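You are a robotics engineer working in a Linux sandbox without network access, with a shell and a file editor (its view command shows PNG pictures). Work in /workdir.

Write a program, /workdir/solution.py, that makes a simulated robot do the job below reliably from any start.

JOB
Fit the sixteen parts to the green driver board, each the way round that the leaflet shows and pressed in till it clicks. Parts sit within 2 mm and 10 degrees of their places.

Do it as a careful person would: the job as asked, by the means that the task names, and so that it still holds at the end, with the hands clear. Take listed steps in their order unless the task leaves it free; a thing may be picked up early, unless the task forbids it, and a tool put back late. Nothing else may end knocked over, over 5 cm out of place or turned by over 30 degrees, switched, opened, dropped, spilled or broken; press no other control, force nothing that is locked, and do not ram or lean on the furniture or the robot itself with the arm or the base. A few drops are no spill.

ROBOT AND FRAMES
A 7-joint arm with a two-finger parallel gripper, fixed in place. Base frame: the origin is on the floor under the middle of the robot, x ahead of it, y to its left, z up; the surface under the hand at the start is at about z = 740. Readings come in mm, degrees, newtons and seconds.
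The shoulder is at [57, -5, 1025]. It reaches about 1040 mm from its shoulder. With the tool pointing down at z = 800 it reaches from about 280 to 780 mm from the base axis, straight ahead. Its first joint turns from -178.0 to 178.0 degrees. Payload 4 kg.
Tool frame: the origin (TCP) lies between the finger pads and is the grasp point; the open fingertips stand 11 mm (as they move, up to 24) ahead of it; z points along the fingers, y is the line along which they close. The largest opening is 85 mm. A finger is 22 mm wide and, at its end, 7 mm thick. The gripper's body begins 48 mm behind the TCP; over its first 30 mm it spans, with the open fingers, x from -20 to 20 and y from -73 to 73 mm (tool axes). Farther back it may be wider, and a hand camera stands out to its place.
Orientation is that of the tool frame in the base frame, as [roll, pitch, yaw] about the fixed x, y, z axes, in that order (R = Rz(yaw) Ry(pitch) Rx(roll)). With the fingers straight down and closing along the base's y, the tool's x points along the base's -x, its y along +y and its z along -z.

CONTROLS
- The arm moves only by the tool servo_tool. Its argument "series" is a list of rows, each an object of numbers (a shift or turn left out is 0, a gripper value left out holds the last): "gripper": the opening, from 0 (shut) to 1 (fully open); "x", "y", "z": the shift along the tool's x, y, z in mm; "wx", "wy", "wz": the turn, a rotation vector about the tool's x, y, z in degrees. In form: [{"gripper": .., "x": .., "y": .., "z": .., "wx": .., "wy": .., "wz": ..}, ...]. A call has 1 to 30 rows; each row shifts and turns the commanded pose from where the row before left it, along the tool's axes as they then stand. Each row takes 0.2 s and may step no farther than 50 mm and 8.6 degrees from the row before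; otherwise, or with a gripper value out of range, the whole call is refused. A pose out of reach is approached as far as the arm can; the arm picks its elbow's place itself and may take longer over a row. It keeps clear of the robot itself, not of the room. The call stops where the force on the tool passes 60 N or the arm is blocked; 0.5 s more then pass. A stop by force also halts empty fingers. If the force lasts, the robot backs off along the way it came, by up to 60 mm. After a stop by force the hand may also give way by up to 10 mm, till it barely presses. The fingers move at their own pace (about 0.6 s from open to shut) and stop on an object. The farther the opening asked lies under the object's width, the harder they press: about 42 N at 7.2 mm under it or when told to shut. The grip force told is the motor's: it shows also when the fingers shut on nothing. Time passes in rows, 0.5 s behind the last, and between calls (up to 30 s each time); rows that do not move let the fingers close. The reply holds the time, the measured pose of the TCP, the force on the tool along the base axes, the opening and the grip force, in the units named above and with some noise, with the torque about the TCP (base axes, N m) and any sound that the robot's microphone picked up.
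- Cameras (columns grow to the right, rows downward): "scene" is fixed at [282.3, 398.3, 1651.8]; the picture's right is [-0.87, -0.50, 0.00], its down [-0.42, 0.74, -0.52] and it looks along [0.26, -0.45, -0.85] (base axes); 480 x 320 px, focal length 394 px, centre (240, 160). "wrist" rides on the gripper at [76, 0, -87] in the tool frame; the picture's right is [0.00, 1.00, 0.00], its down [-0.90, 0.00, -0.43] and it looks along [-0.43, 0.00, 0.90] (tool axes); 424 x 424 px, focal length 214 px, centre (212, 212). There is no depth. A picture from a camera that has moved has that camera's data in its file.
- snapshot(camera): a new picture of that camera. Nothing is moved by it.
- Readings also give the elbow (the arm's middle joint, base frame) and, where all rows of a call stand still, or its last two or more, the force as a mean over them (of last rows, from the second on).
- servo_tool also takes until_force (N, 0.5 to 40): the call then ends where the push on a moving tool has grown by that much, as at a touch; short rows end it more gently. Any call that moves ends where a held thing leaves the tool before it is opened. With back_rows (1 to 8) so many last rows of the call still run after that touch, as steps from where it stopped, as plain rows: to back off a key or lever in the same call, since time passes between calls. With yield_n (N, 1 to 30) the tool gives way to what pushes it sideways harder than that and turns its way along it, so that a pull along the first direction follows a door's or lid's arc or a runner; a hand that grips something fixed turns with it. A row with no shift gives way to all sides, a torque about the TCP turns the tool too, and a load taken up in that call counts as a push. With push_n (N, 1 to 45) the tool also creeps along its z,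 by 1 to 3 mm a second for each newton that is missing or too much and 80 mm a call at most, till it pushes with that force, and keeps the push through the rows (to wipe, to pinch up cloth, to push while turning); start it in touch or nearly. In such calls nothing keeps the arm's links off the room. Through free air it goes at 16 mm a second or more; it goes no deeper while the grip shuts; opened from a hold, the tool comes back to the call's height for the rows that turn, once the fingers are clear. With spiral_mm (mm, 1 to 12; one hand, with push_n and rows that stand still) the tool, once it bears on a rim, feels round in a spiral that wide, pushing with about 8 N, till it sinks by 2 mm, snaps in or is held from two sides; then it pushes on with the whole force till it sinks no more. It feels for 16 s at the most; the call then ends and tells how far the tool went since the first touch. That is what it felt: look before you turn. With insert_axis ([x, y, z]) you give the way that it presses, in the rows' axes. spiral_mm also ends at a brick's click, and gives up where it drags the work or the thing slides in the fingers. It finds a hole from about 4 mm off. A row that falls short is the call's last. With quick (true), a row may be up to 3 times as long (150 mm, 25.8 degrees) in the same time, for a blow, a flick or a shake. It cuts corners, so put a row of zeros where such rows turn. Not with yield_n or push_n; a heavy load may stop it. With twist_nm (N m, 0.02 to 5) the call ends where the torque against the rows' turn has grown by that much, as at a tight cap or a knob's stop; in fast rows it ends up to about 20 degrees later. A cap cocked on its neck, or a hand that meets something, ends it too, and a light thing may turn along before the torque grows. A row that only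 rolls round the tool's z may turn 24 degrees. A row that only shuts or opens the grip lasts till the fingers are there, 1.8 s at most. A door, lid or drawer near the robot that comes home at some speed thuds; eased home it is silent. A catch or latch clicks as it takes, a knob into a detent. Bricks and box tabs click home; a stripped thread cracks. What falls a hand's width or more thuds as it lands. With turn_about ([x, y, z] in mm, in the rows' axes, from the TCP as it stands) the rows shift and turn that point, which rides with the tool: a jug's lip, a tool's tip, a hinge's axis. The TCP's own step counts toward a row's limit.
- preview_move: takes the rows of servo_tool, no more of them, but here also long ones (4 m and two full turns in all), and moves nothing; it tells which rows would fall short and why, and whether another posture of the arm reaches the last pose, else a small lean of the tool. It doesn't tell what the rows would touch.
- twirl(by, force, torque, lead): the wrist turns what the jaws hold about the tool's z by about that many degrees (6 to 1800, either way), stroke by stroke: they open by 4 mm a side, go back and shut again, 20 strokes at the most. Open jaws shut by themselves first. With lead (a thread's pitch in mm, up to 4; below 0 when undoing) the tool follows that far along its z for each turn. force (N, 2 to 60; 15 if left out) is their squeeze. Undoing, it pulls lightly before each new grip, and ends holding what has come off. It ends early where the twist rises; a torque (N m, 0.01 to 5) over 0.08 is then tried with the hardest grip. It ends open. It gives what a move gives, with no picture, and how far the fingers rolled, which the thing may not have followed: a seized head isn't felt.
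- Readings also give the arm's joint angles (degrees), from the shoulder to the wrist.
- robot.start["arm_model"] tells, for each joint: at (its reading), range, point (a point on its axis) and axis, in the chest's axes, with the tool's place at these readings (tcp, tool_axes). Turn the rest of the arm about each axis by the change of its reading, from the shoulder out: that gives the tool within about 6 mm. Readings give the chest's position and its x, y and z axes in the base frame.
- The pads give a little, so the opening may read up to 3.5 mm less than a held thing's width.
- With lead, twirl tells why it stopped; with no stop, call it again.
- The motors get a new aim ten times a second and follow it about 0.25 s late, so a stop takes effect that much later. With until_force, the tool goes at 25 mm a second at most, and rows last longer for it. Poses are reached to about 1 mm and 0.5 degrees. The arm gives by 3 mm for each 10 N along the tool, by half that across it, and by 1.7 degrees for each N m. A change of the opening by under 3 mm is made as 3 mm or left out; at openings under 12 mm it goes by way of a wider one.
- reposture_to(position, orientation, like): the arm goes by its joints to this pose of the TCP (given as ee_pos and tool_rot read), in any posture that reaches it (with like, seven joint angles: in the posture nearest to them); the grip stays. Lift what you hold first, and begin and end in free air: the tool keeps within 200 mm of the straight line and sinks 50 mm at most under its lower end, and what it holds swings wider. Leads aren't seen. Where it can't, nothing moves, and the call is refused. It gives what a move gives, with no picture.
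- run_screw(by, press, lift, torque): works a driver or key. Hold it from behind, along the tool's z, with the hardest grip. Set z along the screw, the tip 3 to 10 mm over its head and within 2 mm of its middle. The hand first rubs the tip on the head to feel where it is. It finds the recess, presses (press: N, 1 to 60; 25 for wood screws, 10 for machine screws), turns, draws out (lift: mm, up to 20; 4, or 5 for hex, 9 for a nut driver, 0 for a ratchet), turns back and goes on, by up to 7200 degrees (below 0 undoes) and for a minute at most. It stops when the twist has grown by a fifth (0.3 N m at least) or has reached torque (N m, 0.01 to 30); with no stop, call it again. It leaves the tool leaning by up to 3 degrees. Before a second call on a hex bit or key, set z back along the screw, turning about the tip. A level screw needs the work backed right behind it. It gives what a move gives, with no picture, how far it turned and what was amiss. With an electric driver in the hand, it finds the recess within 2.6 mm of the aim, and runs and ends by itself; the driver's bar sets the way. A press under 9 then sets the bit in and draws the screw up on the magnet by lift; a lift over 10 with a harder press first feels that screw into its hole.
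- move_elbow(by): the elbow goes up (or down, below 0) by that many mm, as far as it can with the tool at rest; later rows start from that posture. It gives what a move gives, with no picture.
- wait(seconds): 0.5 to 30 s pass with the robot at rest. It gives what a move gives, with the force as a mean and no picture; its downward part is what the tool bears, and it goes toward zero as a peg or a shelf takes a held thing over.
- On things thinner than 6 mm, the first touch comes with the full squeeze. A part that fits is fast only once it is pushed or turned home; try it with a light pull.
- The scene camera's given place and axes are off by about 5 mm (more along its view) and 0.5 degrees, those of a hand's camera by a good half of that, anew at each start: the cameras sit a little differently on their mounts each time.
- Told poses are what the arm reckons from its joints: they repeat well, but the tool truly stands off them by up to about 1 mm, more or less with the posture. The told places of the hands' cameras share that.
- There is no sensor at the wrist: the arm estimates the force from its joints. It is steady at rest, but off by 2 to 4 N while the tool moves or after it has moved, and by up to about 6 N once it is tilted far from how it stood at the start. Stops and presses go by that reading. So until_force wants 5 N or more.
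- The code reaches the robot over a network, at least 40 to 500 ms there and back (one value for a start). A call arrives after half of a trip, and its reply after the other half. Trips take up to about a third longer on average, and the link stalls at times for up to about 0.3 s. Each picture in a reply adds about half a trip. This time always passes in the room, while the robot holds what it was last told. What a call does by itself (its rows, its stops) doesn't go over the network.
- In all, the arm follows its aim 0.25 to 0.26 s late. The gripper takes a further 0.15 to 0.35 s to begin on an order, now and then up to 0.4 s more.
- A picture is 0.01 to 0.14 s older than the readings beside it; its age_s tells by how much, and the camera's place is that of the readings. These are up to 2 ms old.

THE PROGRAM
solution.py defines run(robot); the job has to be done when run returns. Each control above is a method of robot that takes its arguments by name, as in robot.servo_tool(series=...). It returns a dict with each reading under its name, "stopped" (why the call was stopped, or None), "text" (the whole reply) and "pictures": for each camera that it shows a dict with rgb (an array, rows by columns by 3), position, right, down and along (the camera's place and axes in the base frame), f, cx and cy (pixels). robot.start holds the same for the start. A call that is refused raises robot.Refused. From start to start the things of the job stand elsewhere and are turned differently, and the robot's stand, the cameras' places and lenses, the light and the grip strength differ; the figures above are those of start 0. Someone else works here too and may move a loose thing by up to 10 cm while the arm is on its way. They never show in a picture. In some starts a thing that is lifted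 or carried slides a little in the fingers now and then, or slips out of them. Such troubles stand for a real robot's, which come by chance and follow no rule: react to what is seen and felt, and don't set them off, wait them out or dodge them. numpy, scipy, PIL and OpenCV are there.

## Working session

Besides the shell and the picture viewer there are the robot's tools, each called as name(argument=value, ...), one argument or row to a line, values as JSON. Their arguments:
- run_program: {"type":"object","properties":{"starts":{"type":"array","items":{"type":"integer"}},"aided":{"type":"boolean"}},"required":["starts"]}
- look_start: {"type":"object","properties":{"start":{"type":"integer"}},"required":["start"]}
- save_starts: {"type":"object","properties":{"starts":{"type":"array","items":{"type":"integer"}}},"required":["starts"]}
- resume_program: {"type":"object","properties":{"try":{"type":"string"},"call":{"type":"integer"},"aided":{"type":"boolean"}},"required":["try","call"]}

Start 0 reads:
t: 0.0
ee_pos: [373.5, -267.7, 1005.4]
tool_rot: [180.0, 0.0, 180.0]
force: [0.0, 0.0, 0.0]
moment: [0.0, 0.0, 0.0]
finger_gap: 85.0
grasp_force: 0.0
joint angles: [-31.4, 16.4, 12.2, 95.1, -3.7, 68.9, -135.6]
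elbow: [160.0, -67.1, 1428.1]
chest position: [0.2, -0.1, 1024.9]
chest axes: [[1.0, 0.0, 0.0], [0.0, 1.0, 0.0], [0.0, 0.0, 1.0]]
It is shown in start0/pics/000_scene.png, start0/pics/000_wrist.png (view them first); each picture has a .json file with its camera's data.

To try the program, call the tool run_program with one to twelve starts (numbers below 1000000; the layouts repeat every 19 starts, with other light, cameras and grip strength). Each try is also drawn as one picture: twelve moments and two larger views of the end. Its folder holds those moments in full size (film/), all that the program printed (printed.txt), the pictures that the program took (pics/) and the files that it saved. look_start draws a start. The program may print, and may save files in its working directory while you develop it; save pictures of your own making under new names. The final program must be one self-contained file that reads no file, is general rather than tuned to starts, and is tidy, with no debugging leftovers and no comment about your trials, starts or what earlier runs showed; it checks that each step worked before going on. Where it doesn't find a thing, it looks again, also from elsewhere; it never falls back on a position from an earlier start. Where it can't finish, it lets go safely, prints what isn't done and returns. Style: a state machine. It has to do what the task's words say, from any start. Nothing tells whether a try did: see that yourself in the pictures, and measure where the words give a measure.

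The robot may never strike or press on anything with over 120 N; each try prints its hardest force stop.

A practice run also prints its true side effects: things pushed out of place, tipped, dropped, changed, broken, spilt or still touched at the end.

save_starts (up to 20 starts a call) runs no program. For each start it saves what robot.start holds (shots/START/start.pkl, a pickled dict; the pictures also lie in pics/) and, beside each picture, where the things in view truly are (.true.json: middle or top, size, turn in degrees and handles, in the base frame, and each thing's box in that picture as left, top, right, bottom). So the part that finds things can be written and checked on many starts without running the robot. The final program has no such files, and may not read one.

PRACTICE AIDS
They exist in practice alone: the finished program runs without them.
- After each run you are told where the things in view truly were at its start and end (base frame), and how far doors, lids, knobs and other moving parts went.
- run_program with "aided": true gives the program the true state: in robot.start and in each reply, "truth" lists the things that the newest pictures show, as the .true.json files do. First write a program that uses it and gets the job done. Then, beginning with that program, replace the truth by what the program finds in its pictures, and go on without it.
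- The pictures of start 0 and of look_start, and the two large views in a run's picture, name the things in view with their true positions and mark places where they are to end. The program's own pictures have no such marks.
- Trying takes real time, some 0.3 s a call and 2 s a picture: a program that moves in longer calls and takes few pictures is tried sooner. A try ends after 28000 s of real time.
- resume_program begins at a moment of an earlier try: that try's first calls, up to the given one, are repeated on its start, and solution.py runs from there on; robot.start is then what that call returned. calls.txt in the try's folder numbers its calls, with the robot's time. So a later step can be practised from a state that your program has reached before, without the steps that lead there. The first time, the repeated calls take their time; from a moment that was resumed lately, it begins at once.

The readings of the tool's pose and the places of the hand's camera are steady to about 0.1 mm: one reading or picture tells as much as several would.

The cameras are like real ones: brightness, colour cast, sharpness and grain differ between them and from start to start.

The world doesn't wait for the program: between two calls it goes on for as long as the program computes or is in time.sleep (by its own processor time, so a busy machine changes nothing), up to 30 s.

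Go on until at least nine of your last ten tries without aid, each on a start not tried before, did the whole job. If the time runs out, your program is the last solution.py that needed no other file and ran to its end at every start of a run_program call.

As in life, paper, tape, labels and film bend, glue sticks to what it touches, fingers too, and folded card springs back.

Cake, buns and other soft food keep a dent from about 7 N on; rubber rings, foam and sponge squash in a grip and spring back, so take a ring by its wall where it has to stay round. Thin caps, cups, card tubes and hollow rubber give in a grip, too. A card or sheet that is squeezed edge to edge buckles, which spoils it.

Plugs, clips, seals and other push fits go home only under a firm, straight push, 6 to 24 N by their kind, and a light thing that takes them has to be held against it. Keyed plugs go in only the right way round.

```bash
cd /workdir; ls -laR . | head -50; cat start0/pics/*.json; nproc; free -g; python3 -V; python3 -c "import cv2, scipy, numpy; print(cv2.__version__, scipy.__version__, numpy.__version__)"; pip list 2>/dev/null
```

```text
.:
total 16
drwxr-xr-x  4 agent agent 4096 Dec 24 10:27 .
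drwxr-xr-x 22 root  root  4096 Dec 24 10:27 ..
drwxr-xr-x  2 agent agent 4096 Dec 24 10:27 pics
drwxr-xr-x  3 agent agent 4096 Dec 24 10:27 start0

./pics:
total 8
drwxr-xr-x 2 agent agent 4096 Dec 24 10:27 .
drwxr-xr-x 4 agent agent 4096 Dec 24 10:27 ..

./start0:
total 12
drwxr-xr-x 3 agent agent 4096 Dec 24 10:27 .
drwxr-xr-x 4 agent agent 4096 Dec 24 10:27 ..
drwxr-xr-x 2 agent agent 4096 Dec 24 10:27 pics

./start0/pics:
total 568
drwxr-xr-x 2 agent agent   4096 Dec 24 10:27 .
drwxr-xr-x 3 agent agent   4096 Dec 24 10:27 ..
-rw-r--r-- 1 agent agent    197 Jan  1  1970 000_scene.json
-rw-r--r-- 1 agent agent 279923 Jan  1  1970 000_scene.png
-rw-r--r-- 1 agent agent    192 Jan  1  1970 000_wrist.json
-rw-r--r-- 1 agent agent 278842 Jan  1  1970 000_wrist.png
{"position": [282.3, 398.3, 1651.8], "right": [-0.8681, -0.4964, 0.0], "down": [-0.4236, 0.7407, -0.5214], "along": [0.2588, -0.4526, -0.8533], "f": 393.6, "cx": 240.0, "cy": 160.0, "age_s": 0.044}{"position": [297.7, -267.4, 1091.9], "right": [0.0013, 1.0, 0.0017], "down": [0.9029, -0.002, 0.4298], "along": [0.4297, 0.001, -0.9029], "f": 214.4, "cx": 212.0, "cy": 212.0, "age_s": 0.021}2
               total        used        free      shared  buff/cache   available
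Mem:               3           0           3           0           0           3
Swap:              0           0           0
Python 3.13.15
4.12.0 1.16.1 2.3.5
```

View /workdir/start0/pics/000_scene.png

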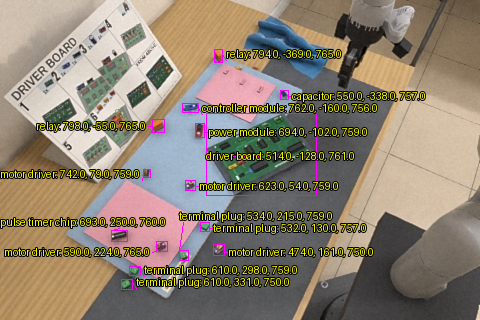

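View /workdir/start0/pics/000_wrist.png

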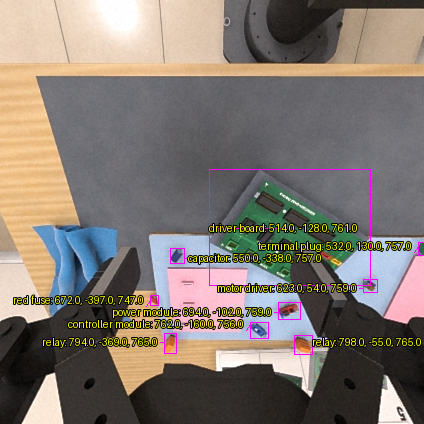

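save_starts(
  starts=[0,1,2,3,4,5,6,7,8,9,10,11,12,13,14,15,16,17,18],
)

```text
shots/0: start.pkl, pics/000_scene.true.json, pics/000_wrist.true.json
shots/1: start.pkl, pics/000_scene.true.json, pics/000_wrist.true.json
shots/2: start.pkl, pics/000_scene.true.json, pics/000_wrist.true.json
shots/3: start.pkl, pics/000_scene.true.json, pics/000_wrist.true.json
shots/4: start.pkl, pics/000_scene.true.json, pics/000_wrist.true.json
shots/5: start.pkl, pics/000_scene.true.json, pics/000_wrist.true.json
shots/6: start.pkl, pics/000_scene.true.json, pics/000_wrist.true.json
shots/7: start.pkl, pics/000_scene.true.json, pics/000_wrist.true.json
shots/8: start.pkl, pics/000_scene.true.json, pics/000_wrist.true.json
shots/9: start.pkl, pics/000_scene.true.json, pics/000_wrist.true.json
shots/10: start.pkl, pics/000_scene.true.json, pics/000_wrist.true.json
shots/11: start.pkl, pics/000_scene.true.json, pics/000_wrist.true.json
shots/12: start.pkl, pics/000_scene.true.json, pics/000_wrist.true.json
shots/13: start.pkl, pics/000_scene.true.json, pics/000_wrist.true.json
shots/14: start.pkl, pics/000_scene.true.json, pics/000_wrist.true.json
shots/15: start.pkl, pics/000_scene.true.json, pics/000_wrist.true.json
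shots/16: start.pkl, pics/000_scene.true.json, pics/000_wrist.true.json
shots/17: start.pkl, pics/000_scene.true.json, pics/000_wrist.true.json
shots/18: start.pkl, pics/000_scene.true.json, pics/000_wrist.true.json
```

look_start(
  start=1,
)

```text
t: 0.0
ee_pos: [279.1, 361.8, 1067.8]
tool_rot: [-180.0, 0.0, 179.9]
force: [0.0, 0.0, 0.0]
moment: [0.0, 0.0, 0.0]
finger_gap: 85.3
grasp_force: 0.1
joint angles: [58.1, 15.6, -0.7, 84.1, 0.2, 80.3, 121.1]
elbow: [124.1, 93.1, 1430.1]
chest position: [-0.1, 0.0, 1024.7]
chest axes: [[1.0, -0.0004, 0.0], [0.0004, 1.0, 0.0], [0.0, 0.0, 1.0]]
pictures: runs/002_start1/pics/000_scene.png, runs/002_start1/pics/000_wrist.png
```

```bash
cd /workdir; ls -R shots/0 runs; python3 -c "
import json
d=json.load(open('shots/0/pics/000_scene.true.json'))
print(type(d))
for x in (d if isinstance(d,list) else d.items()): print(x)
print()
d=json.load(open('shots/0/pics/000_wrist.true.json'))
for x in (d if isinstance(d,list) else d.items()): print(x)
import pickle
s=pickle.load(open('shots/0/start.pkl','rb'))
for k,v in s.items():
    if k!='pictures': print(k,v)
    else:
        for c,p in v.items(): print(c,{a:(b if a!='rgb' else b.shape) for a,b in p.items()})
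"
```

```text
runs:
002_start1

runs/002_start1:
pics

runs/002_start1/pics:
000_scene.json
000_scene.png
000_wrist.json
000_wrist.png

shots/0:
pics
start.pkl

shots/0/pics:
000_scene.json
000_scene.png
000_scene.true.json
000_wrist.json
000_wrist.png
000_wrist.true.json
<class 'dict'>
('time_s', 0.0)
('things', [{'name': 'driver board', 'centre': [514.0, -128.0, 761.0], 'size': [250.0, 160.0, 24.0], 'yaw': 59.0, 'tilt': 0, 'foot_top_z': [749.0, 773.0], 'box': [206, 113, 316, 195]}, {'name': 'controller module', 'centre': [762.0, -160.0, 756.0], 'size': [46.0, 19.0, 14.0], 'yaw': -137.0, 'tilt': 0, 'foot_top_z': [749.0, 763.0], 'box': [182, 103, 198, 112]}, {'name': 'pulse timer chip', 'centre': [693.0, 250.0, 760.0], 'size': [36.0, 17.0, 10.0], 'yaw': -136.0, 'tilt': 0, 'foot_top_z': [755.0, 765.0], 'box': [111, 230, 127, 241]}, {'name': 'power module', 'centre': [694.0, -102.0, 759.0], 'size': [43.0, 21.0, 20.0], 'yaw': -63.0, 'tilt': 0, 'foot_top_z': [749.0, 769.0], 'box': [195, 123, 204, 137]}, {'name': 'capacitor', 'centre': [550.0, -338.0, 757.0], 'size': [16.0, 16.0, 30.0], 'yaw': 56.0, 'tilt': 90, 'foot_top_z': [747.0, 767.0], 'box': [280, 90, 288, 99]}, {'name': 'motor driver', 'centre': [742.0, 79.0, 759.0], 'size': [16.0, 21.0, 21.0], 'yaw': 28.0, 'tilt': 0, 'foot_top_z': [749.0, 770.0], 'box': [143, 169, 150, 177]}, {'name': 'terminal plug', 'centre': [532.0, 130.0, 757.0], 'size': [16.0, 13.0, 20.0], 'yaw': 172.0, 'tilt': 90, 'foot_top_z': [749.0, 765.0], 'box': [200, 222, 209, 231]}, {'name': 'motor driver', 'centre': [623.0, 54.0, 759.0], 'size': [16.0, 21.0, 21.0], 'yaw': 152.0, 'tilt': 0, 'foot_top_z': [749.0, 770.0], 'box': [185, 180, 195, 190]}, {'name': 'terminal plug', 'centre': [610.0, 298.0, 759.0], 'size': [16.0, 13.0, 20.0], 'yaw': 2.0, 'tilt':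 0, 'foot_top_z': [749.0, 769.0], 'box': [129, 266, 140, 275]}, {'name': 'motor driver', 'centre': [590.0, 224.0, 765.0], 'size': [16.0, 21.0, 21.0], 'yaw': -25.0, 'tilt': 0, 'foot_top_z': [755.0, 776.0], 'box': [156, 241, 167, 251]}, {'name': 'terminal plug', 'centre': [610.0, 331.0, 750.0], 'size': [16.0, 13.0, 20.0], 'yaw': -118.0, 'tilt': 0, 'foot_top_z': [740.0, 760.0], 'box': [121, 279, 132, 289]}, {'name': 'motor driver', 'centre': [474.0, 161.0, 750.0], 'size': [16.0, 21.0, 21.0], 'yaw': 163.0, 'tilt': 0, 'foot_top_z': [740.0, 761.0], 'box': [213, 244, 224, 255]}, {'name': 'terminal plug', 'centre': [534.0, 215.0, 759.0], 'size': [16.0, 13.0, 20.0], 'yaw': 146.0, 'tilt': 0, 'foot_top_z': [749.0, 769.0], 'box': [179, 250, 188, 260]}, {'name': 'relay', 'centre': [798.0, -55.0, 765.0], 'size': [29.0, 13.0, 32.0], 'yaw': -114.0, 'tilt': 0, 'foot_top_z': [749.0, 781.0], 'box': [152, 119, 164, 132]}, {'name': 'red fuse', 'centre': [672.0, -397.0, 747.0], 'size': [19.0, 5.0, 19.0], 'yaw': 96.0, 'tilt': 87, 'foot_top_z': [739.0, 755.0]}, {'name': 'relay', 'centre': [794.0, -369.0, 765.0], 'size': [29.0, 13.0, 32.0], 'yaw': 150.0, 'tilt': 0, 'foot_top_z': [749.0, 781.0], 'box': [214, 49, 222, 62]}])

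('time_s', 0.0)
('things', [{'name': 'driver board', 'centre': [514.0, -128.0, 761.0], 'size': [250.0, 160.0, 24.0], 'yaw': 59.0, 'tilt': 0, 'foot_top_z': [749.0, 773.0], 'box': [209, 169, 370, 285]}, {'name': 'controller module', 'centre': [762.0, -160.0, 756.0], 'size': [46.0, 19.0, 14.0], 'yaw': -137.0, 'tilt': 0, 'foot_top_z': [749.0, 763.0], 'box': [250, 322, 268, 338]}, {'name': 'pulse timer chip', 'centre': [693.0, 250.0, 760.0], 'size': [36.0, 17.0, 10.0], 'yaw': -136.0, 'tilt': 0, 'foot_top_z': [755.0, 765.0]}, {'name': 'power module', 'centre': [694.0, -102.0, 759.0], 'size': [43.0, 21.0, 20.0], 'yaw': -63.0, 'tilt': 0, 'foot_top_z': [749.0, 769.0], 'box': [278, 302, 300, 319]}, {'name': 'capacitor', 'centre': [550.0, -338.0, 757.0], 'size': [16.0, 16.0, 30.0], 'yaw': 56.0, 'tilt': 90, 'foot_top_z': [747.0, 767.0], 'box': [170, 248, 184, 263]}, {'name': 'motor driver', 'centre': [742.0, 79.0, 759.0], 'size': [16.0, 21.0, 21.0], 'yaw': 28.0, 'tilt': 0, 'foot_top_z': [749.0, 770.0]}, {'name': 'terminal plug', 'centre': [532.0, 130.0, 757.0], 'size': [16.0, 13.0, 20.0], 'yaw': 172.0, 'tilt': 90, 'foot_top_z': [749.0, 765.0], 'box': [418, 242, 424, 255]}, {'name': 'motor driver', 'centre': [623.0, 54.0, 759.0], 'size': [16.0, 21.0, 21.0], 'yaw': 152.0, 'tilt': 0, 'foot_top_z': [749.0, 770.0], 'box': [363, 279, 377, 292]}, {'name': 'terminal plug', 'centre': [610.0, 298.0, 759.0], 'size': [16.0, 13.0, 20.0], 'yaw': 2.0, 'tilt': 0, 'foot_top_z': [749.0, 769.0]}, {'name': 'motor driver', 'centre': [590.0, 224.0, 765.0], 'size': [16.0, 21.0, 21.0], 'yaw': -25.0, 'tilt': 0, 'foot_top_z': [755.0, 776.0]}, {'name': 'terminal plug', 'centre': [610.0, 331.0, 750.0], 'size': [16.0, 13.0, 20.0], 'yaw': -118.0, 'tilt': 0, 'foot_top_z': [740.0, 760.0]}, {'name': 'motor driver',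 'centre': [474.0, 161.0, 750.0], 'size': [16.0, 21.0, 21.0], 'yaw': 163.0, 'tilt': 0, 'foot_top_z': [740.0, 761.0]}, {'name': 'terminal plug', 'centre': [534.0, 215.0, 759.0], 'size': [16.0, 13.0, 20.0], 'yaw': 146.0, 'tilt': 0, 'foot_top_z': [749.0, 769.0]}, {'name': 'relay', 'centre': [798.0, -55.0, 765.0], 'size': [29.0, 13.0, 32.0], 'yaw': -114.0, 'tilt': 0, 'foot_top_z': [749.0, 781.0], 'box': [294, 335, 312, 354]}, {'name': 'red fuse', 'centre': [672.0, -397.0, 747.0], 'size': [19.0, 5.0, 19.0], 'yaw': 96.0, 'tilt': 87, 'foot_top_z': [739.0, 755.0], 'box': [150, 295, 158, 305]}, {'name': 'relay', 'centre': [794.0, -369.0, 765.0], 'size': [29.0, 13.0, 32.0], 'yaw': 150.0, 'tilt': 0, 'foot_top_z': [749.0, 781.0], 'box': [164, 333, 176, 353]}])
stopped None
text t: 0.0
ee_pos: [373.5, -267.7, 1005.4]
tool_rot: [180.0, 0.0, 180.0]
force: [0.0, 0.0, 0.0]
moment: [0.0, 0.0, 0.0]
finger_gap: 85.0
grasp_force: 0.0
joint angles: [-31.4, 16.4, 12.2, 95.1, -3.7, 68.9, -135.6]
elbow: [160.0, -67.1, 1428.1]
chest position: [0.2, -0.1, 1024.9]
chest axes: [[1.0, 0.0, 0.0], [0.0, 1.0, 0.0], [0.0, 0.0, 1.0]]
t 0.0
ee_pos [373.5, -267.7, 1005.4]
tool_rot [180.0, 0.0, 180.0]
force [0.0, 0.0, 0.0]
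moment [0.0, 0.0, 0.0]
finger_gap 85.0
grasp_force 0.0
joint angles [-31.4, 16.4, 12.2, 95.1, -3.7, 68.9, -135.6]
elbow [160.0, -67.1, 1428.1]
chest position [0.2, -0.1, 1024.9]
chest axes [[1.0, 0.0, 0.0], [0.0, 1.0, 0.0], [0.0, 0.0, 1.0]]
scene {'position': array([ 282.3,  398.3, 1651.8]), 'right': array([-0.8681, -0.4964,  0.    ]), 'down': array([-0.4236,  0.7407, -0.5214]), 'along': array([ 0.2588, -0.4526, -0.8533]), 'f': 393.6, 'cx': 240.0, 'cy': 160.0, 'age_s': 0.044, 'rgb': (320, 480, 3)}
wrist {'position': array([ 297.7, -267.4, 1091.9]), 'right': array([0.0013, 1.    , 0.0017]), 'down': array([ 0.9029, -0.002 ,  0.4298]), 'along': array([ 0.4297,  0.001 , -0.9029]), 'f': 214.4, 'cx': 212.0, 'cy': 212.0, 'age_s': 0.021, 'rgb': (424, 424, 3)}
arm_model {'at': [-31.39, 16.38, 12.22, 95.09, -3.69, 68.92, -135.56], 'range': [[-175.0, 175.0], [-126.0, 126.0], [-175.0, 175.0], [2.0, 145.0], [-175.0, 175.0], [-117.0, 117.0], [-175.0, 175.0]], 'point': [[60.0, 0.0, -128.4], [57.2, -4.6, 0.0], [104.5, -40.9, 201.8], [159.5, -67.2, 403.3], [302.7, -198.8, 328.0], [373.4, -267.8, 289.9], [373.6, -267.7, 122.4]], 'axis': [[0.0, 0.0, 1.0], [0.5209, 0.8536, 0.0], [-0.2407, 0.1469, -0.9594], [0.6825, 0.7285, -0.0597], [-0.6661, 0.6535, 0.3596], [0.7004, 0.7137, 0.0004], [-0.0004, -0.0002, 1.0]], 'slides': [False, False, False, False, False, False, False], 'tcp': [373.6, -267.7, -19.6], 'tool_axes': [[-1.0, 0.0004, -0.0004], [0.0004, 1.0, 0.0002], [0.0004, 0.0002, -1.0]]}
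```

View /workdir/runs/002_start1/pics/000_scene.png

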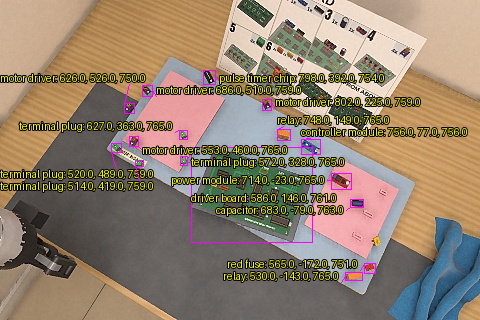

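View /workdir/runs/002_start1/pics/000_wrist.png

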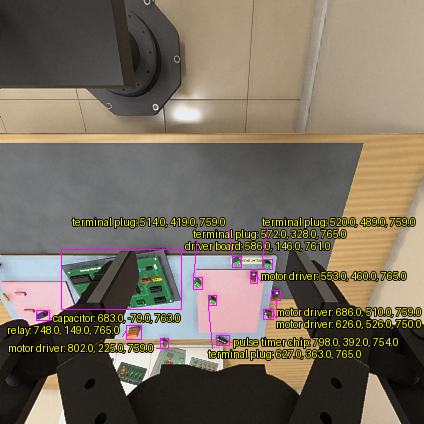

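```bash
cd /workdir; cat > dump.py <<'E'
import json,pickle
for s in range(19):
    st=pickle.load(open(f'shots/{s}/start.pkl','rb'))
    d=json.load(open(f'shots/{s}/pics/000_scene.true.json'))
    print('== start',s,st['ee_pos'],st['pictures']['scene']['position'],st['pictures']['scene']['f'],st['pictures']['wrist']['f'], st['chest position'], len(d['things']))
    for x in sorted(d['things'],key=lambda x:x['name']):
        print('  ',x['name'][:12].ljust(12),[int(v) for v in x['centre']],[int(v) for v in x['size']],int(x['yaw']),x['tilt'],[int(v) for v in x['foot_top_z']],'' if 'box' in x else 'NOBOX', {k:v for k,v in x.items() if k not in('name','centre','size','yaw','tilt','foot_top_z','box')} or '')
E
python3 dump.py | head -150
python3 -c "
from PIL import Image
for k in range(2):
    W=Image.new('RGB',(1440,960))
    for i in range(9):
        W.paste(Image.open(f'shots/{k*9+i}/pics/000_scene.png'),(i%3*480,i//3*320))
    W.save(f'pics/m{k}.png')
"
```

```text
== start 0 [373.5, -267.7, 1005.4] [ 282.3  398.3 1651.8] 393.6 214.4 [0.2, -0.1, 1024.9] 16
   capacitor    [550, -338, 757] [16, 16, 30] 56 90 [747, 767]  
   controller m [762, -160, 756] [46, 19, 14] -137 0 [749, 763]  
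   driver board [514, -128, 761] [250, 160, 24] 59 0 [749, 773]  
   motor driver [742, 79, 759] [16, 21, 21] 28 0 [749, 770]  
   motor driver [623, 54, 759] [16, 21, 21] 152 0 [749, 770]  
   motor driver [590, 224, 765] [16, 21, 21] -25 0 [755, 776]  
   motor driver [474, 161, 750] [16, 21, 21] 163 0 [740, 761]  
   power module [694, -102, 759] [43, 21, 20] -63 0 [749, 769]  
   pulse timer  [693, 250, 760] [36, 17, 10] -136 0 [755, 765]  
   red fuse     [672, -397, 747] [19, 5, 19] 96 87 [739, 755] NOBOX 
   relay        [798, -55, 765] [29, 13, 32] -114 0 [749, 781]  
   relay        [794, -369, 765] [29, 13, 32] 150 0 [749, 781]  
   terminal plu [532, 130, 757] [16, 13, 20] 172 90 [749, 765]  
   terminal plu [610, 298, 759] [16, 13, 20] 2 0 [749, 769]  
   terminal plu [610, 331, 750] [16, 13, 20] -118 0 [740, 760]  
   terminal plu [534, 215, 759] [16, 13, 20] 146 0 [749, 769]  
== start 1 [279.1, 361.8, 1067.8] [ 375.7   61.4 1761.6] 432.9 214.4 [-0.1, 0.0, 1024.7] 16
   capacitor    [683, -79, 763] [16, 16, 30] 26 90 [755, 771]  
   controller m [756, 77, 756] [46, 19, 14] 86 0 [749, 763]  
   driver board [586, 146, 761] [250, 160, 24] 100 0 [749, 773]  
   motor driver [802, 225, 759] [16, 21, 21] -34 0 [749, 770]  
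   motor driver [686, 510, 759] [16, 21, 21] -18 0 [749, 770]  
   motor driver [553, 460, 765] [16, 21, 21] -90 0 [755, 776]  
   motor driver [626, 526, 750] [16, 21, 21] -106 0 [740, 761]  
   power module [714, -23, 765] [43, 21, 20] 88 0 [755, 775]  
   pulse timer  [798, 392, 754] [36, 17, 10] 56 0 [749, 759]  
   red fuse     [565, -172, 751] [19, 5, 19] 139 87 [748, 754]  
   relay        [748, 149, 765] [29, 13, 32] 105 0 [749, 781]  
   relay        [530, -143, 765] [29, 13, 32] 129 0 [749, 781]  
   terminal plu [572, 328, 765] [16, 13, 20] 38 0 [755, 775]  
   terminal plu [627, 363, 765] [16, 13, 20] -122 0 [755, 775]  
   terminal plu [520, 489, 759] [16, 13, 20] -103 0 [749, 769]  
   terminal plu [514, 419, 759] [16, 13, 20] 117 0 [749, 769]  
== start 2 [456.9, 46.3, 1064.3] [ 456.   -22.4 1764.8] 370.5 214.4 [0.1, -0.0, 1024.9] 16
   capacitor    [494, -315, 749] [16, 16, 30] -105 94 [740, 758]  
   controller m [717, 103, 756] [46, 19, 14] -38 0 [749, 763]  
   driver board [504, -23, 760] [250, 160, 24] 117 4 [739, 781]  
   motor driver [785, 104, 759] [16, 21, 21] -51 0 [749, 770]  
   motor driver [782, 250, 759] [16, 21, 21] -174 0 [749, 770]  
   motor driver [621, 265, 765] [16, 21, 21] -74 0 [755, 776]  
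   motor driver [517, 206, 759] [16, 21, 21] -123 0 [749, 770] NOBOX 
   power module [679, -36, 759] [43, 21, 20] 145 0 [749, 769]  
   pulse timer  [676, 277, 760] [36, 17, 10] 147 0 [755, 765]  
   red fuse     [568, -331, 754] [19, 5, 19] 50 71 [747, 761]  
   relay        [715, 50, 765] [29, 13, 32] -103 0 [749, 781]  
   relay        [730, -256, 771] [29, 13, 32] -76 0 [755, 787]  
   terminal plu [799, 209, 759] [16, 13, 20] 130 0 [749, 769]  
   terminal plu [582, 273, 765] [16, 13, 20] 33 0 [755, 775]  
   terminal plu [604, 345, 746] [16, 13, 20] 7 90 [740, 753]  
   terminal plu [518, 248, 757] [16, 13, 20] 28 90 [749, 765]  
== start 3 [472.5, -268.5, 1010.3] [  23.8  554.8 1445.2] 426.5 214.4 [0.1, 0.0, 1024.8] 16
   capacitor    [623, -94, 763] [16, 16, 30] -178 90 [753, 772]  
   controller m [767, 169, 756] [46, 19, 14] -102 0 [749, 763]  
   driver board [642, 37, 761] [250, 160, 24] 178 0 [749, 773]  
   motor driver [693, 166, 759] [16, 21, 21] 30 0 [749, 770]  
   motor driver [634, 413, 759] [16, 21, 21] 157 0 [749, 770]  
   motor driver [494, 325, 750] [16, 21, 21] -169 0 [740, 761]  
   motor driver [572, 332, 765] [16, 21, 21] -165 0 [755, 776]  
   power module [769, -152, 764] [43, 21, 20] -71 22 [748, 781]  
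   pulse timer  [851, 312, 745] [36, 17, 10] 81 180 [740, 750]  
   red fuse     [685, -277, 751] [19, 5, 19] -172 87 [748, 754] NOBOX 
   relay        [721, -102, 771] [29, 13, 32] 49 0 [755, 787]  
   relay        [751, -327, 746] [29, 13, 32] -87 90 [740, 753]  
   terminal plu [531, 160, 759] [16, 13, 20] 72 0 [749, 769]  
   terminal plu [516, 283, 759] [16, 13, 20] 43 0 [749, 769]  
   terminal plu [611, 355, 765] [16, 13, 20] -173 0 [755, 775]  
   terminal plu [574, 408, 757] [16, 13, 20] 68 90 [749, 765]  
== start 4 [333.1, 316.7, 1010.9] [ 311.9  205.7 1708. ] 420.0 214.4 [0.2, -0.0, 1024.7] 16
   capacitor    [712, -307, 763] [16, 16, 30] -96 90 [755, 771]  
   controller m [776, 132, 759] [46, 19, 14] -130 23 [748, 769]  
   driver board [539, -31, 759] [250, 160, 24] 9 1 [745, 773]  
   motor driver [767, 11, 759] [16, 21, 21] 7 0 [749, 770]  
   motor driver [556, 114, 762] [16, 21, 21] 0 21 [749, 776]  
   motor driver [572, 329, 750] [16, 21, 21] -59 0 [740, 761]  
   motor driver [473, 157, 750] [16, 21, 21] -74 0 [740, 761]  
   power module [785, -82, 759] [43, 21, 20] 15 0 [749, 769]  
   pulse timer  [781, 272, 754] [36, 17, 10] -72 0 [749, 759]  
   red fuse     [602, -223, 757] [19, 5, 19] -5 87 [754, 760]  
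   relay        [742, -161, 765] [29, 13, 32] 37 0 [749, 781]  
   relay        [528, -309, 765] [29, 13, 32] 50 0 [749, 781]  
   terminal plu [717, 226, 765] [16, 13, 20] -134 0 [755, 775]  
   terminal plu [480, 233, 750] [16, 13, 20] 42 0 [740, 760]  
   terminal plu [608, 362, 750] [16, 13, 20] -170 0 [740, 760]  
   terminal plu [525, 274, 755] [16, 13, 20] -96 90 [749, 762]  
== start 5 [404.5, 291.0, 1070.0] [ 302.6 -492.3 1599. ] 403.1 214.4 [0.1, -0.2, 1024.7] 16
   capacitor    [773, -214, 760] [16, 16, 30] 81 58 [745, 776]  
   controller m [666, 207, 762] [46, 19, 14] 2 0 [755, 769]  
   driver board [494, -11, 758] [250, 160, 24] -159 3 [739, 777]  
   motor driver [650, 165, 759] [16, 21, 21] 76 0 [749, 770]  
   motor driver [639, 399, 747] [16, 21, 21] -34 107 [737, 758]  
   motor driver [524, 197, 759] [16, 21, 21] 143 0 [749, 770]  
   motor driver [566, 332, 765] [16, 21, 21] -140 0 [755, 776]  
   power module [764, -93, 759] [43, 21, 20] 44 0 [749, 769]  
   pulse timer  [762, 300, 760] [36, 17, 10] -41 0 [755, 765]  
   red fuse     [617, -230, 757] [19, 5, 19] -157 87 [754, 760]  
   relay        [694, -85, 765] [29, 13, 32] 147 0 [749, 781]  
   relay        [651, -303, 771] [29, 13, 32] -80 0 [755, 787]  
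   terminal plu [589, 180, 765] [16, 13, 20] 51 0 [755, 775]  
   terminal plu [589, 211, 765] [16, 13, 20] 92 0 [755, 775]  
   terminal plu [474, 190, 750] [16, 13, 20] -67 0 [740, 760]  
   terminal plu [530, 295, 759] [16, 13, 20] 89 0 [749, 769]  
== start 6 [483.2, 248.2, 1043.3] [ 437.7  -21.7 1836.2] 380.0 214.4 [-0.0, -0.2, 1024.7] 16
   capacitor    [617, -91, 757] [16, 16, 30] 85 90 [749, 765]  
   controller m [771, 145, 756] [46, 19, 14] 154 0 [749, 763]  
   driver board [566, 57, 760] [250, 160, 24] 20 1 [746, 774]  
   motor driver [842, 204, 747] [16, 21, 21] -165 132 [733, 762]  
   motor driver [790, 250, 759] [16, 21, 21] -80 0 [749, 770]  
   motor driver [510, 200, 759] [16, 21, 21] 86 0 [749, 770]  
   motor driver [532, 313, 762] [16, 21, 21] 102 21 [749, 776]  
   power module [756, 33, 759] [43, 21, 20] 34 0 [749, 769]  
   pulse timer  [664, 399, 745] [36, 17, 10] 131 180 [740, 750]  
   red fuse     [514, -147, 751] [19, 5, 19] 26 87 [748, 754]  
   relay        [676, -128, 765] [29, 13, 32] -58 0 [749, 781]  
   relay        [528, -226, 765] [29, 13, 32] -124 0 [749, 781]  
   terminal plu [661, 258, 765] [16, 13, 20] 86 0 [755, 775]  
   terminal plu [631, 277, 765] [16, 13, 20] 154 0 [755, 775]  
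   terminal plu [579, 351, 759] [16, 13, 20] 76 0 [749, 769]  
   terminal plu [521, 258, 759] [16, 13, 20] -163 0 [749, 769] NOBOX 
== start 7 [444.4, 114.5, 1035.9] [ 342.2   21.4 1787.1] 429.5 214.4 [0.2, 0.2, 1025.1] 16
   capacitor    [729, -276, 757] [16, 16, 30] 180 90 [746, 768]  
   controller m [663, 280, 762] [46, 19, 14] -65 0 [755, 769]  
   driver board [590, 88, 761] [250, 160, 24] 24 0 [749, 773]  
   motor driver [782, 207, 759] [16, 21, 21] -126 0 [749, 770]  
   motor driver [715, 398, 763] [16, 21, 21] -172 24 [749, 777]  
   motor driver [487, 364, 747] [16, 21, 21] -120 107 [737, 758]  
   motor driver [620, 408, 759] [16, 21, 21] -53 0 [749, 770]  
   power module [743, -79, 759] [43, 21, 20] 3 0 [749, 769]  
   pulse timer  [658, 429, 750] [36, 17, 10] -86 17 [740, 760]  
   red fuse     [521, -126, 751] [19, 5, 19] -90 87 [748, 754]  
   relay        [761, 1, 765] [29, 13, 32] -69 0 [749, 781]  
   relay        [646, -230, 771] [29, 13, 32] 7 0 [755, 787]  
   terminal plu [783, 337, 755] [16, 13, 20] 95 90 [749, 762]  
   terminal plu [570, 328, 765] [16, 13, 20] -123 0 [755, 775] NOBOX 
   terminal plu [473, 300, 750] [16, 13, 20] -107 0 [740, 760] NOBOX 
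   terminal plu [524, 379, 759] [16, 13, 20] -173 0 [749, 769]  
== start 8 [461.4, 287.1, 1058.1] [ 309.7  -31.8 1768. ] 430.7 214.4 [0.1, 0.1, 1024.7] 16
   capacitor    [480, -268, 748] [16, 16, 30] 176 90 [738, 757]  
   controller m [757, 51, 756] [46, 19, 14] -165 0 [749, 763]  
   driver board [597, -60, 760] [250, 160, 24] 180 1 [747, 773]  
   motor driver [831, 92, 747] [16, 21, 21] 179 107 [737, 758]  
   motor driver [797, 308, 759] [16, 21, 21] -72 0 [749, 770]  
   motor driver [590, 198, 765] [16, 21, 21] -68 0 [755, 776]  
   motor driver [531, 287, 759] [16, 21, 21] -106 0 [749, 770]  
   power module [767, -61, 759] [43, 21, 20] -139 0 [749, 769]  
   pulse timer  [640, 63, 754] [36, 17, 10] 172 0 [749, 759]  
   red fuse     [568, -174, 751] [19, 5, 19] -115 87 [748, 754]  
   relay        [756, -162, 771] [29, 13, 32] -1 0 [755, 787]  
   relay        [629, -354, 746] [29, 13, 32] 11 90 [740, 753]  
   terminal plu [565, 163, 759] [16, 13, 20] 143 0 [749, 769]  
```

View /workdir/pics/m0.png

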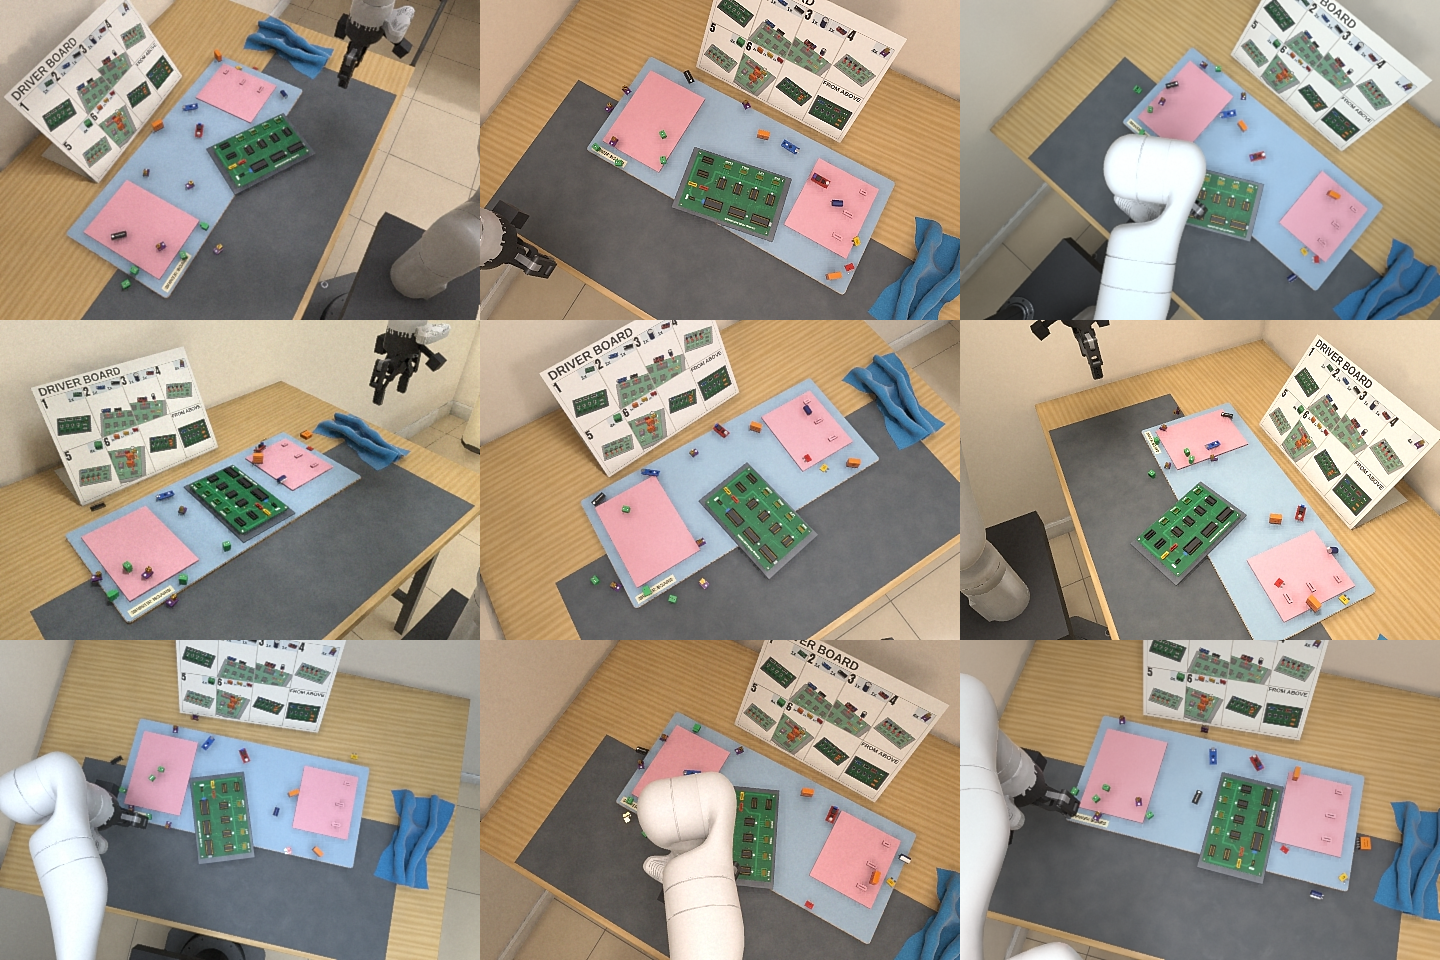

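```bash
cd /workdir; python3 dump.py | tail -n +151
```

```text
   terminal plu [604, 286, 765] [16, 13, 20] 79 0 [755, 775]  
   terminal plu [571, 301, 765] [16, 13, 20] 146 0 [755, 775]  
   terminal plu [577, 359, 759] [16, 13, 20] -7 0 [749, 769]  
== start 9 [537.7, -80.6, 1021.0] [  53.7 -581.6 1287.7] 439.6 214.4 [-0.1, 0.1, 1024.7] 16
   capacitor    [520, -62, 757] [16, 16, 30] -153 90 [749, 765]  
   controller m [729, 317, 759] [46, 19, 14] 177 23 [748, 769]  
   driver board [620, 142, 761] [250, 160, 24] -14 0 [749, 773]  
   motor driver [788, 311, 759] [16, 21, 21] 158 0 [749, 770]  
   motor driver [799, 545, 747] [16, 21, 21] 61 107 [737, 758]  
   motor driver [516, 462, 759] [16, 21, 21] -44 0 [749, 770]  
   motor driver [620, 443, 765] [16, 21, 21] 97 0 [755, 776]  
   power module [774, -38, 763] [43, 21, 20] -9 14 [748, 779]  
   pulse timer  [789, 414, 754] [36, 17, 10] 124 0 [749, 759]  
   red fuse     [583, -9, 757] [19, 5, 19] -57 87 [754, 760]  
   relay        [790, 64, 765] [29, 13, 32] -175 0 [749, 781]  
   relay        [574, -215, 746] [29, 13, 32] -122 90 [740, 753]  
   terminal plu [637, 302, 757] [16, 13, 20] 108 90 [749, 765]  
   terminal plu [560, 504, 757] [16, 13, 20] -85 90 [749, 765]  
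   terminal plu [617, 403, 765] [16, 13, 20] 37 0 [755, 775]  
   terminal plu [482, 348, 750] [16, 13, 20] 172 0 [740, 760]  
== start 10 [355.6, -291.1, 1070.0] [ 428.1 -299.1 1720.3] 416.3 214.4 [-0.1, -0.0, 1024.9] 16
   capacitor    [658, -322, 763] [16, 16, 30] 24 90 [753, 772]  
   controller m [740, 166, 762] [46, 19, 14] -84 0 [755, 769]  
   driver board [587, -12, 760] [250, 160, 24] -166 1 [746, 773]  
   motor driver [794, 163, 759] [16, 21, 21] 107 0 [749, 770]  
   motor driver [705, 309, 759] [16, 21, 21] 141 0 [749, 770]  
   motor driver [598, 159, 765] [16, 21, 21] -16 0 [755, 776]  
   motor driver [474, 221, 750] [16, 21, 21] 170 0 [740, 761]  
   power module [749, -245, 765] [43, 21, 20] 0 0 [755, 775]  
   pulse timer  [649, 254, 760] [36, 17, 10] -83 0 [755, 765]  
   red fuse     [644, -336, 757] [19, 5, 19] 119 87 [754, 760]  
   relay        [793, 63, 765] [29, 13, 32] 25 0 [749, 781]  
   relay        [630, -187, 765] [29, 13, 32] -15 0 [749, 781]  
   terminal plu [778, 194, 759] [16, 13, 20] 168 0 [749, 769]  
   terminal plu [597, 285, 765] [16, 13, 20] 21 0 [755, 775]  
   terminal plu [505, 156, 759] [16, 13, 20] -133 0 [749, 769]  
   terminal plu [523, 204, 759] [16, 13, 20] 43 0 [749, 769]  
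== start 11 [460.0, 13.2, 1089.9] [ 369.5  -46.7 1836.8] 439.6 214.4 [-0.0, -0.1, 1024.7] 16
   capacitor    [828, -281, 748] [16, 16, 30] 177 90 [737, 759]  
   controller m [773, 16, 756] [46, 19, 14] 93 0 [749, 763]  
   driver board [590, 86, 761] [250, 160, 24] -90 0 [749, 773]  
   motor driver [735, 12, 759] [16, 21, 21] -17 0 [749, 770]  
   motor driver [792, 378, 759] [16, 21, 21] -149 0 [749, 770]  
   motor driver [527, 258, 759] [16, 21, 21] -144 0 [749, 770]  
   motor driver [440, 320, 747] [16, 21, 21] 118 132 [733, 762]  
   power module [770, -80, 759] [43, 21, 20] 9 0 [749, 769]  
   pulse timer  [696, 295, 760] [36, 17, 10] 168 0 [755, 765]  
   red fuse     [703, -256, 758] [19, 5, 19] 0 134 [749, 766]  
   relay        [705, 60, 765] [29, 13, 32] -125 0 [749, 781]  
   relay        [529, -119, 765] [29, 13, 32] -90 0 [749, 781]  
   terminal plu [640, 234, 765] [16, 13, 20] -115 0 [755, 775]  
   terminal plu [593, 407, 755] [16, 13, 20] 0 90 [749, 762]  
   terminal plu [614, 456, 750] [16, 13, 20] 133 0 [740, 760]  
   terminal plu [615, 316, 765] [16, 13, 20] 180 0 [755, 775]  
== start 12 [461.9, -286.6, 1016.7] [ 262.5  155.7 1777.3] 384.7 214.4 [0.1, 0.1, 1024.8] 16
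   capacitor    [541, -332, 757] [16, 16, 30] -113 90 [747, 767]  
   controller m [779, 160, 759] [46, 19, 14] 47 23 [748, 769]  
   driver board [523, -54, 761] [250, 160, 24] 68 0 [749, 773]  
   motor driver [747, 3, 759] [16, 21, 21] -174 0 [749, 770]  
   motor driver [719, 208, 765] [16, 21, 21] 108 0 [755, 776]  
   motor driver [584, 264, 765] [16, 21, 21] 43 0 [755, 776]  
   motor driver [512, 276, 759] [16, 21, 21] -49 0 [749, 770]  
   power module [766, -127, 759] [43, 21, 20] -150 0 [749, 769]  
   pulse timer  [813, 307, 751] [36, 17, 10] -170 21 [740, 763]  
   red fuse     [538, -262, 751] [19, 5, 19] -11 87 [748, 754]  
   relay        [710, -169, 765] [29, 13, 32] 61 0 [749, 781]  
   relay        [603, -244, 771] [29, 13, 32] 65 0 [755, 787]  
   terminal plu [798, 258, 759] [16, 13, 20] 101 0 [749, 769]  
   terminal plu [619, 222, 765] [16, 13, 20] -28 0 [755, 775]  
   terminal plu [480, 166, 750] [16, 13, 20] 9 0 [740, 760]  
   terminal plu [587, 155, 765] [16, 13, 20] 18 0 [755, 775]  
== start 13 [440.7, 131.6, 1097.1] [ 448.5 -146.5 1785.8] 396.6 214.4 [-0.1, 0.1, 1024.9] 16
   capacitor    [642, -405, 755] [16, 16, 30] 157 180 [740, 770]  
   controller m [771, 114, 756] [46, 19, 14] 62 0 [749, 763]  
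   driver board [579, -82, 760] [250, 160, 24] -16 1 [746, 773]  
   motor driver [707, 109, 759] [16, 21, 21] -51 0 [749, 770]  
   motor driver [526, 52, 759] [16, 21, 21] 178 0 [749, 770]  
   motor driver [510, 287, 759] [16, 21, 21] -77 0 [749, 770]  
   motor driver [551, 350, 747] [16, 21, 21] 56 107 [737, 758]  
   power module [762, -30, 759] [43, 21, 20] 33 0 [749, 769]  
   pulse timer  [668, 307, 756] [36, 17, 10] -62 13 [746, 766]  
   red fuse     [598, -385, 751] [19, 5, 19] 113 87 [748, 754]  
   relay        [794, -255, 765] [29, 13, 32] -54 0 [749, 781]  
   relay        [708, -303, 771] [29, 13, 32] 112 0 [755, 787]  
   terminal plu [746, 282, 765] [16, 13, 20] -115 0 [755, 775]  
   terminal plu [606, 333, 750] [16, 13, 20] 88 0 [740, 760]  
   terminal plu [603, 312, 755] [16, 13, 20] 172 90 [749, 762]  
   terminal plu [581, 225, 765] [16, 13, 20] -19 0 [755, 775]  
== start 14 [393.2, 238.6, 1100.8] [ 336.  -383.8 1569.1] 422.5 214.4 [-0.1, -0.1, 1024.8] 16
   capacitor    [787, -199, 763] [16, 16, 30] 75 90 [755, 771]  
   controller m [781, 151, 756] [46, 19, 14] -169 0 [749, 763]  
   driver board [579, 99, 759] [250, 160, 24] -169 1 [745, 774]  
   motor driver [690, 258, 756] [16, 21, 21] -116 107 [746, 767]  
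   motor driver [728, 494, 747] [16, 21, 21] -109 107 [737, 758]  
   motor driver [540, 301, 750] [16, 21, 21] 171 0 [740, 761]  
   motor driver [594, 292, 765] [16, 21, 21] -122 0 [755, 776]  
   power module [770, 29, 759] [43, 21, 20] 4 0 [749, 769]  
   pulse timer  [814, 430, 760] [36, 17, 10] -47 0 [755, 765]  
   red fuse     [707, -166, 757] [19, 5, 19] -89 87 [754, 760]  
   relay        [824, 102, 765] [29, 13, 32] 84 0 [749, 781]  
   relay        [666, -52, 771] [29, 13, 32] 105 0 [755, 787]  
   terminal plu [660, 283, 765] [16, 13, 20] -167 0 [755, 775]  
   terminal plu [573, 420, 759] [16, 13, 20] -128 0 [749, 769]  
   terminal plu [657, 316, 765] [16, 13, 20] 97 0 [755, 775]  
   terminal plu [612, 338, 765] [16, 13, 20] -15 0 [755, 775]  
== start 15 [289.7, 356.7, 994.3] [ 298.9  476.5 1665.1] 423.9 214.4 [-0.0, -0.2, 1024.8] 16
   capacitor    [707, -265, 763] [16, 16, 30] 40 90 [754, 772]  
   controller m [737, 121, 761] [46, 19, 14] 157 23 [748, 775]  
   driver board [585, -22, 759] [250, 160, 24] -178 1 [745, 773]  
   motor driver [761, 60, 759] [16, 21, 21] -139 0 [749, 770]  
   motor driver [912, 222, 747] [16, 21, 21] -97 107 [737, 758]  
   motor driver [673, 316, 759] [16, 21, 21] -174 0 [749, 770]  
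   motor driver [614, 280, 765] [16, 21, 21] 110 0 [755, 776]  
   power module [779, -9, 759] [43, 21, 20] -4 0 [749, 769]  
   pulse timer  [831, 294, 757] [36, 17, 10] -170 23 [749, 765]  
   red fuse     [690, -355, 757] [19, 5, 19] 169 86 [754, 761]  
   relay        [792, -126, 765] [29, 13, 32] 63 0 [749, 781]  
   relay        [617, -134, 765] [29, 13, 32] -39 0 [749, 781]  
   terminal plu [710, 273, 765] [16, 13, 20] -157 0 [755, 775]  
   terminal plu [631, 343, 750] [16, 13, 20] -90 0 [740, 760]  
   terminal plu [678, 166, 765] [16, 13, 20] 16 0 [755, 775]  
   terminal plu [539, 214, 750] [16, 13, 20] 80 0 [740, 760]  
== start 16 [504.6, 26.5, 1046.3] [ -15.4 -478.7 1346.6] 439.6 214.4 [0.1, 0.0, 1024.8] 16
   capacitor    [627, -164, 763] [16, 16, 30] -155 90 [755, 771]  
   controller m [711, 122, 756] [46, 19, 14] 29 0 [749, 763]  
   driver board [525, 12, 759] [250, 160, 24] 150 2 [744, 775]  
   motor driver [793, -82, 759] [16, 21, 21] -104 0 [749, 770]  
   motor driver [640, 333, 765] [16, 21, 21] 38 0 [755, 776]  
   motor driver [474, 288, 747] [16, 21, 21] -173 107 [737, 758]  
   motor driver [531, 316, 759] [16, 21, 21] -145 0 [749, 770]  
   power module [769, -129, 762] [43, 21, 20] 28 20 [749, 774]  
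   pulse timer  [708, 269, 760] [36, 17, 10] 11 0 [755, 765]  
   red fuse     [614, -318, 754] [19, 5, 19] -122 80 [747, 760]  
   relay        [722, -71, 765] [29, 13, 32] 43 0 [749, 781]  
   relay        [547, -279, 765] [29, 13, 32] 66 0 [749, 781]  
   terminal plu [647, 236, 765] [16, 13, 20] -73 0 [755, 775]  
   terminal plu [624, 383, 750] [16, 13, 20] -57 0 [740, 760]  
   terminal plu [601, 406, 746] [16, 13, 20] 152 90 [740, 753]  
   terminal plu [554, 214, 765] [16, 13, 20] 121 0 [755, 775]  
== start 17 [452.2, -83.3, 1097.9] [ 460.3  -54.5 1761.3] 390.6 214.4 [0.1, 0.0, 1025.0] 16
   capacitor    [573, -230, 757] [16, 16, 30] 94 90 [749, 765]  
   controller m [820, 218, 756] [46, 19, 14] 11 0 [749, 763]  
   driver board [566, 36, 759] [250, 160, 24] 0 1 [745, 773]  
   motor driver [798, 114, 759] [16, 21, 21] 18 0 [749, 770]  
   motor driver [583, 223, 759] [16, 21, 21] 169 0 [749, 770]  
   motor driver [632, 390, 765] [16, 21, 21] 15 0 [755, 776]  
   motor driver [528, 379, 750] [16, 21, 21] 62 0 [740, 761]  
   power module [741, 224, 759] [43, 21, 20] 110 0 [749, 769]  
   pulse timer  [820, 374, 760] [36, 17, 10] -149 18 [749, 771]  
   red fuse     [664, -199, 757] [19, 5, 19] -59 87 [754, 760]  
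   relay        [822, -25, 765] [29, 13, 32] -102 0 [749, 781]  
   relay        [644, 157, 765] [29, 13, 32] -97 0 [749, 781]  
   terminal plu [644, 235, 759] [16, 13, 20] 110 0 [749, 769]  
   terminal plu [594, 417, 765] [16, 13, 20] 15 0 [755, 775]  
   terminal plu [664, 395, 765] [16, 13, 20] -22 0 [755, 775]  
   terminal plu [599, 337, 765] [16, 13, 20] -98 0 [755, 775]  
== start 18 [317.4, 333.0, 1074.7] [ 375.6  168.3 1817.3] 358.0 214.4 [0.0, 0.0, 1024.8] 16
   capacitor    [789, -117, 757] [16, 16, 30] -144 90 [747, 767]  
   controller m [753, 216, 756] [46, 19, 14] 164 0 [749, 763]  
   driver board [505, 141, 759] [250, 160, 24] -176 1 [744, 773]  
   motor driver [697, 101, 759] [16, 21, 21] -49 0 [749, 770]  
   motor driver [786, 499, 759] [16, 21, 21] -22 0 [749, 770]  
   motor driver [609, 419, 765] [16, 21, 21] 47 0 [755, 776]  
   motor driver [515, 367, 759] [16, 21, 21] 40 0 [749, 770]  
   power module [782, -12, 762] [43, 21, 20] -47 20 [749, 774]  
   pulse timer  [521, 321, 754] [36, 17, 10] 10 0 [749, 759]  
   red fuse     [644, -41, 757] [19, 5, 19] 99 87 [754, 760]  
   relay        [713, 279, 765] [29, 13, 32] -60 0 [749, 781]  
   relay        [726, -67, 771] [29, 13, 32] 72 0 [755, 787]  
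   terminal plu [577, 259, 759] [16, 13, 20] -17 0 [749, 769] NOBOX 
   terminal plu [581, 474, 765] [16, 13, 20] -111 0 [755, 775]  
   terminal plu [609, 533, 750] [16, 13, 20] -46 0 [740, 760]  
   terminal plu [507, 435, 759] [16, 13, 20] -140 0 [749, 769]  
```

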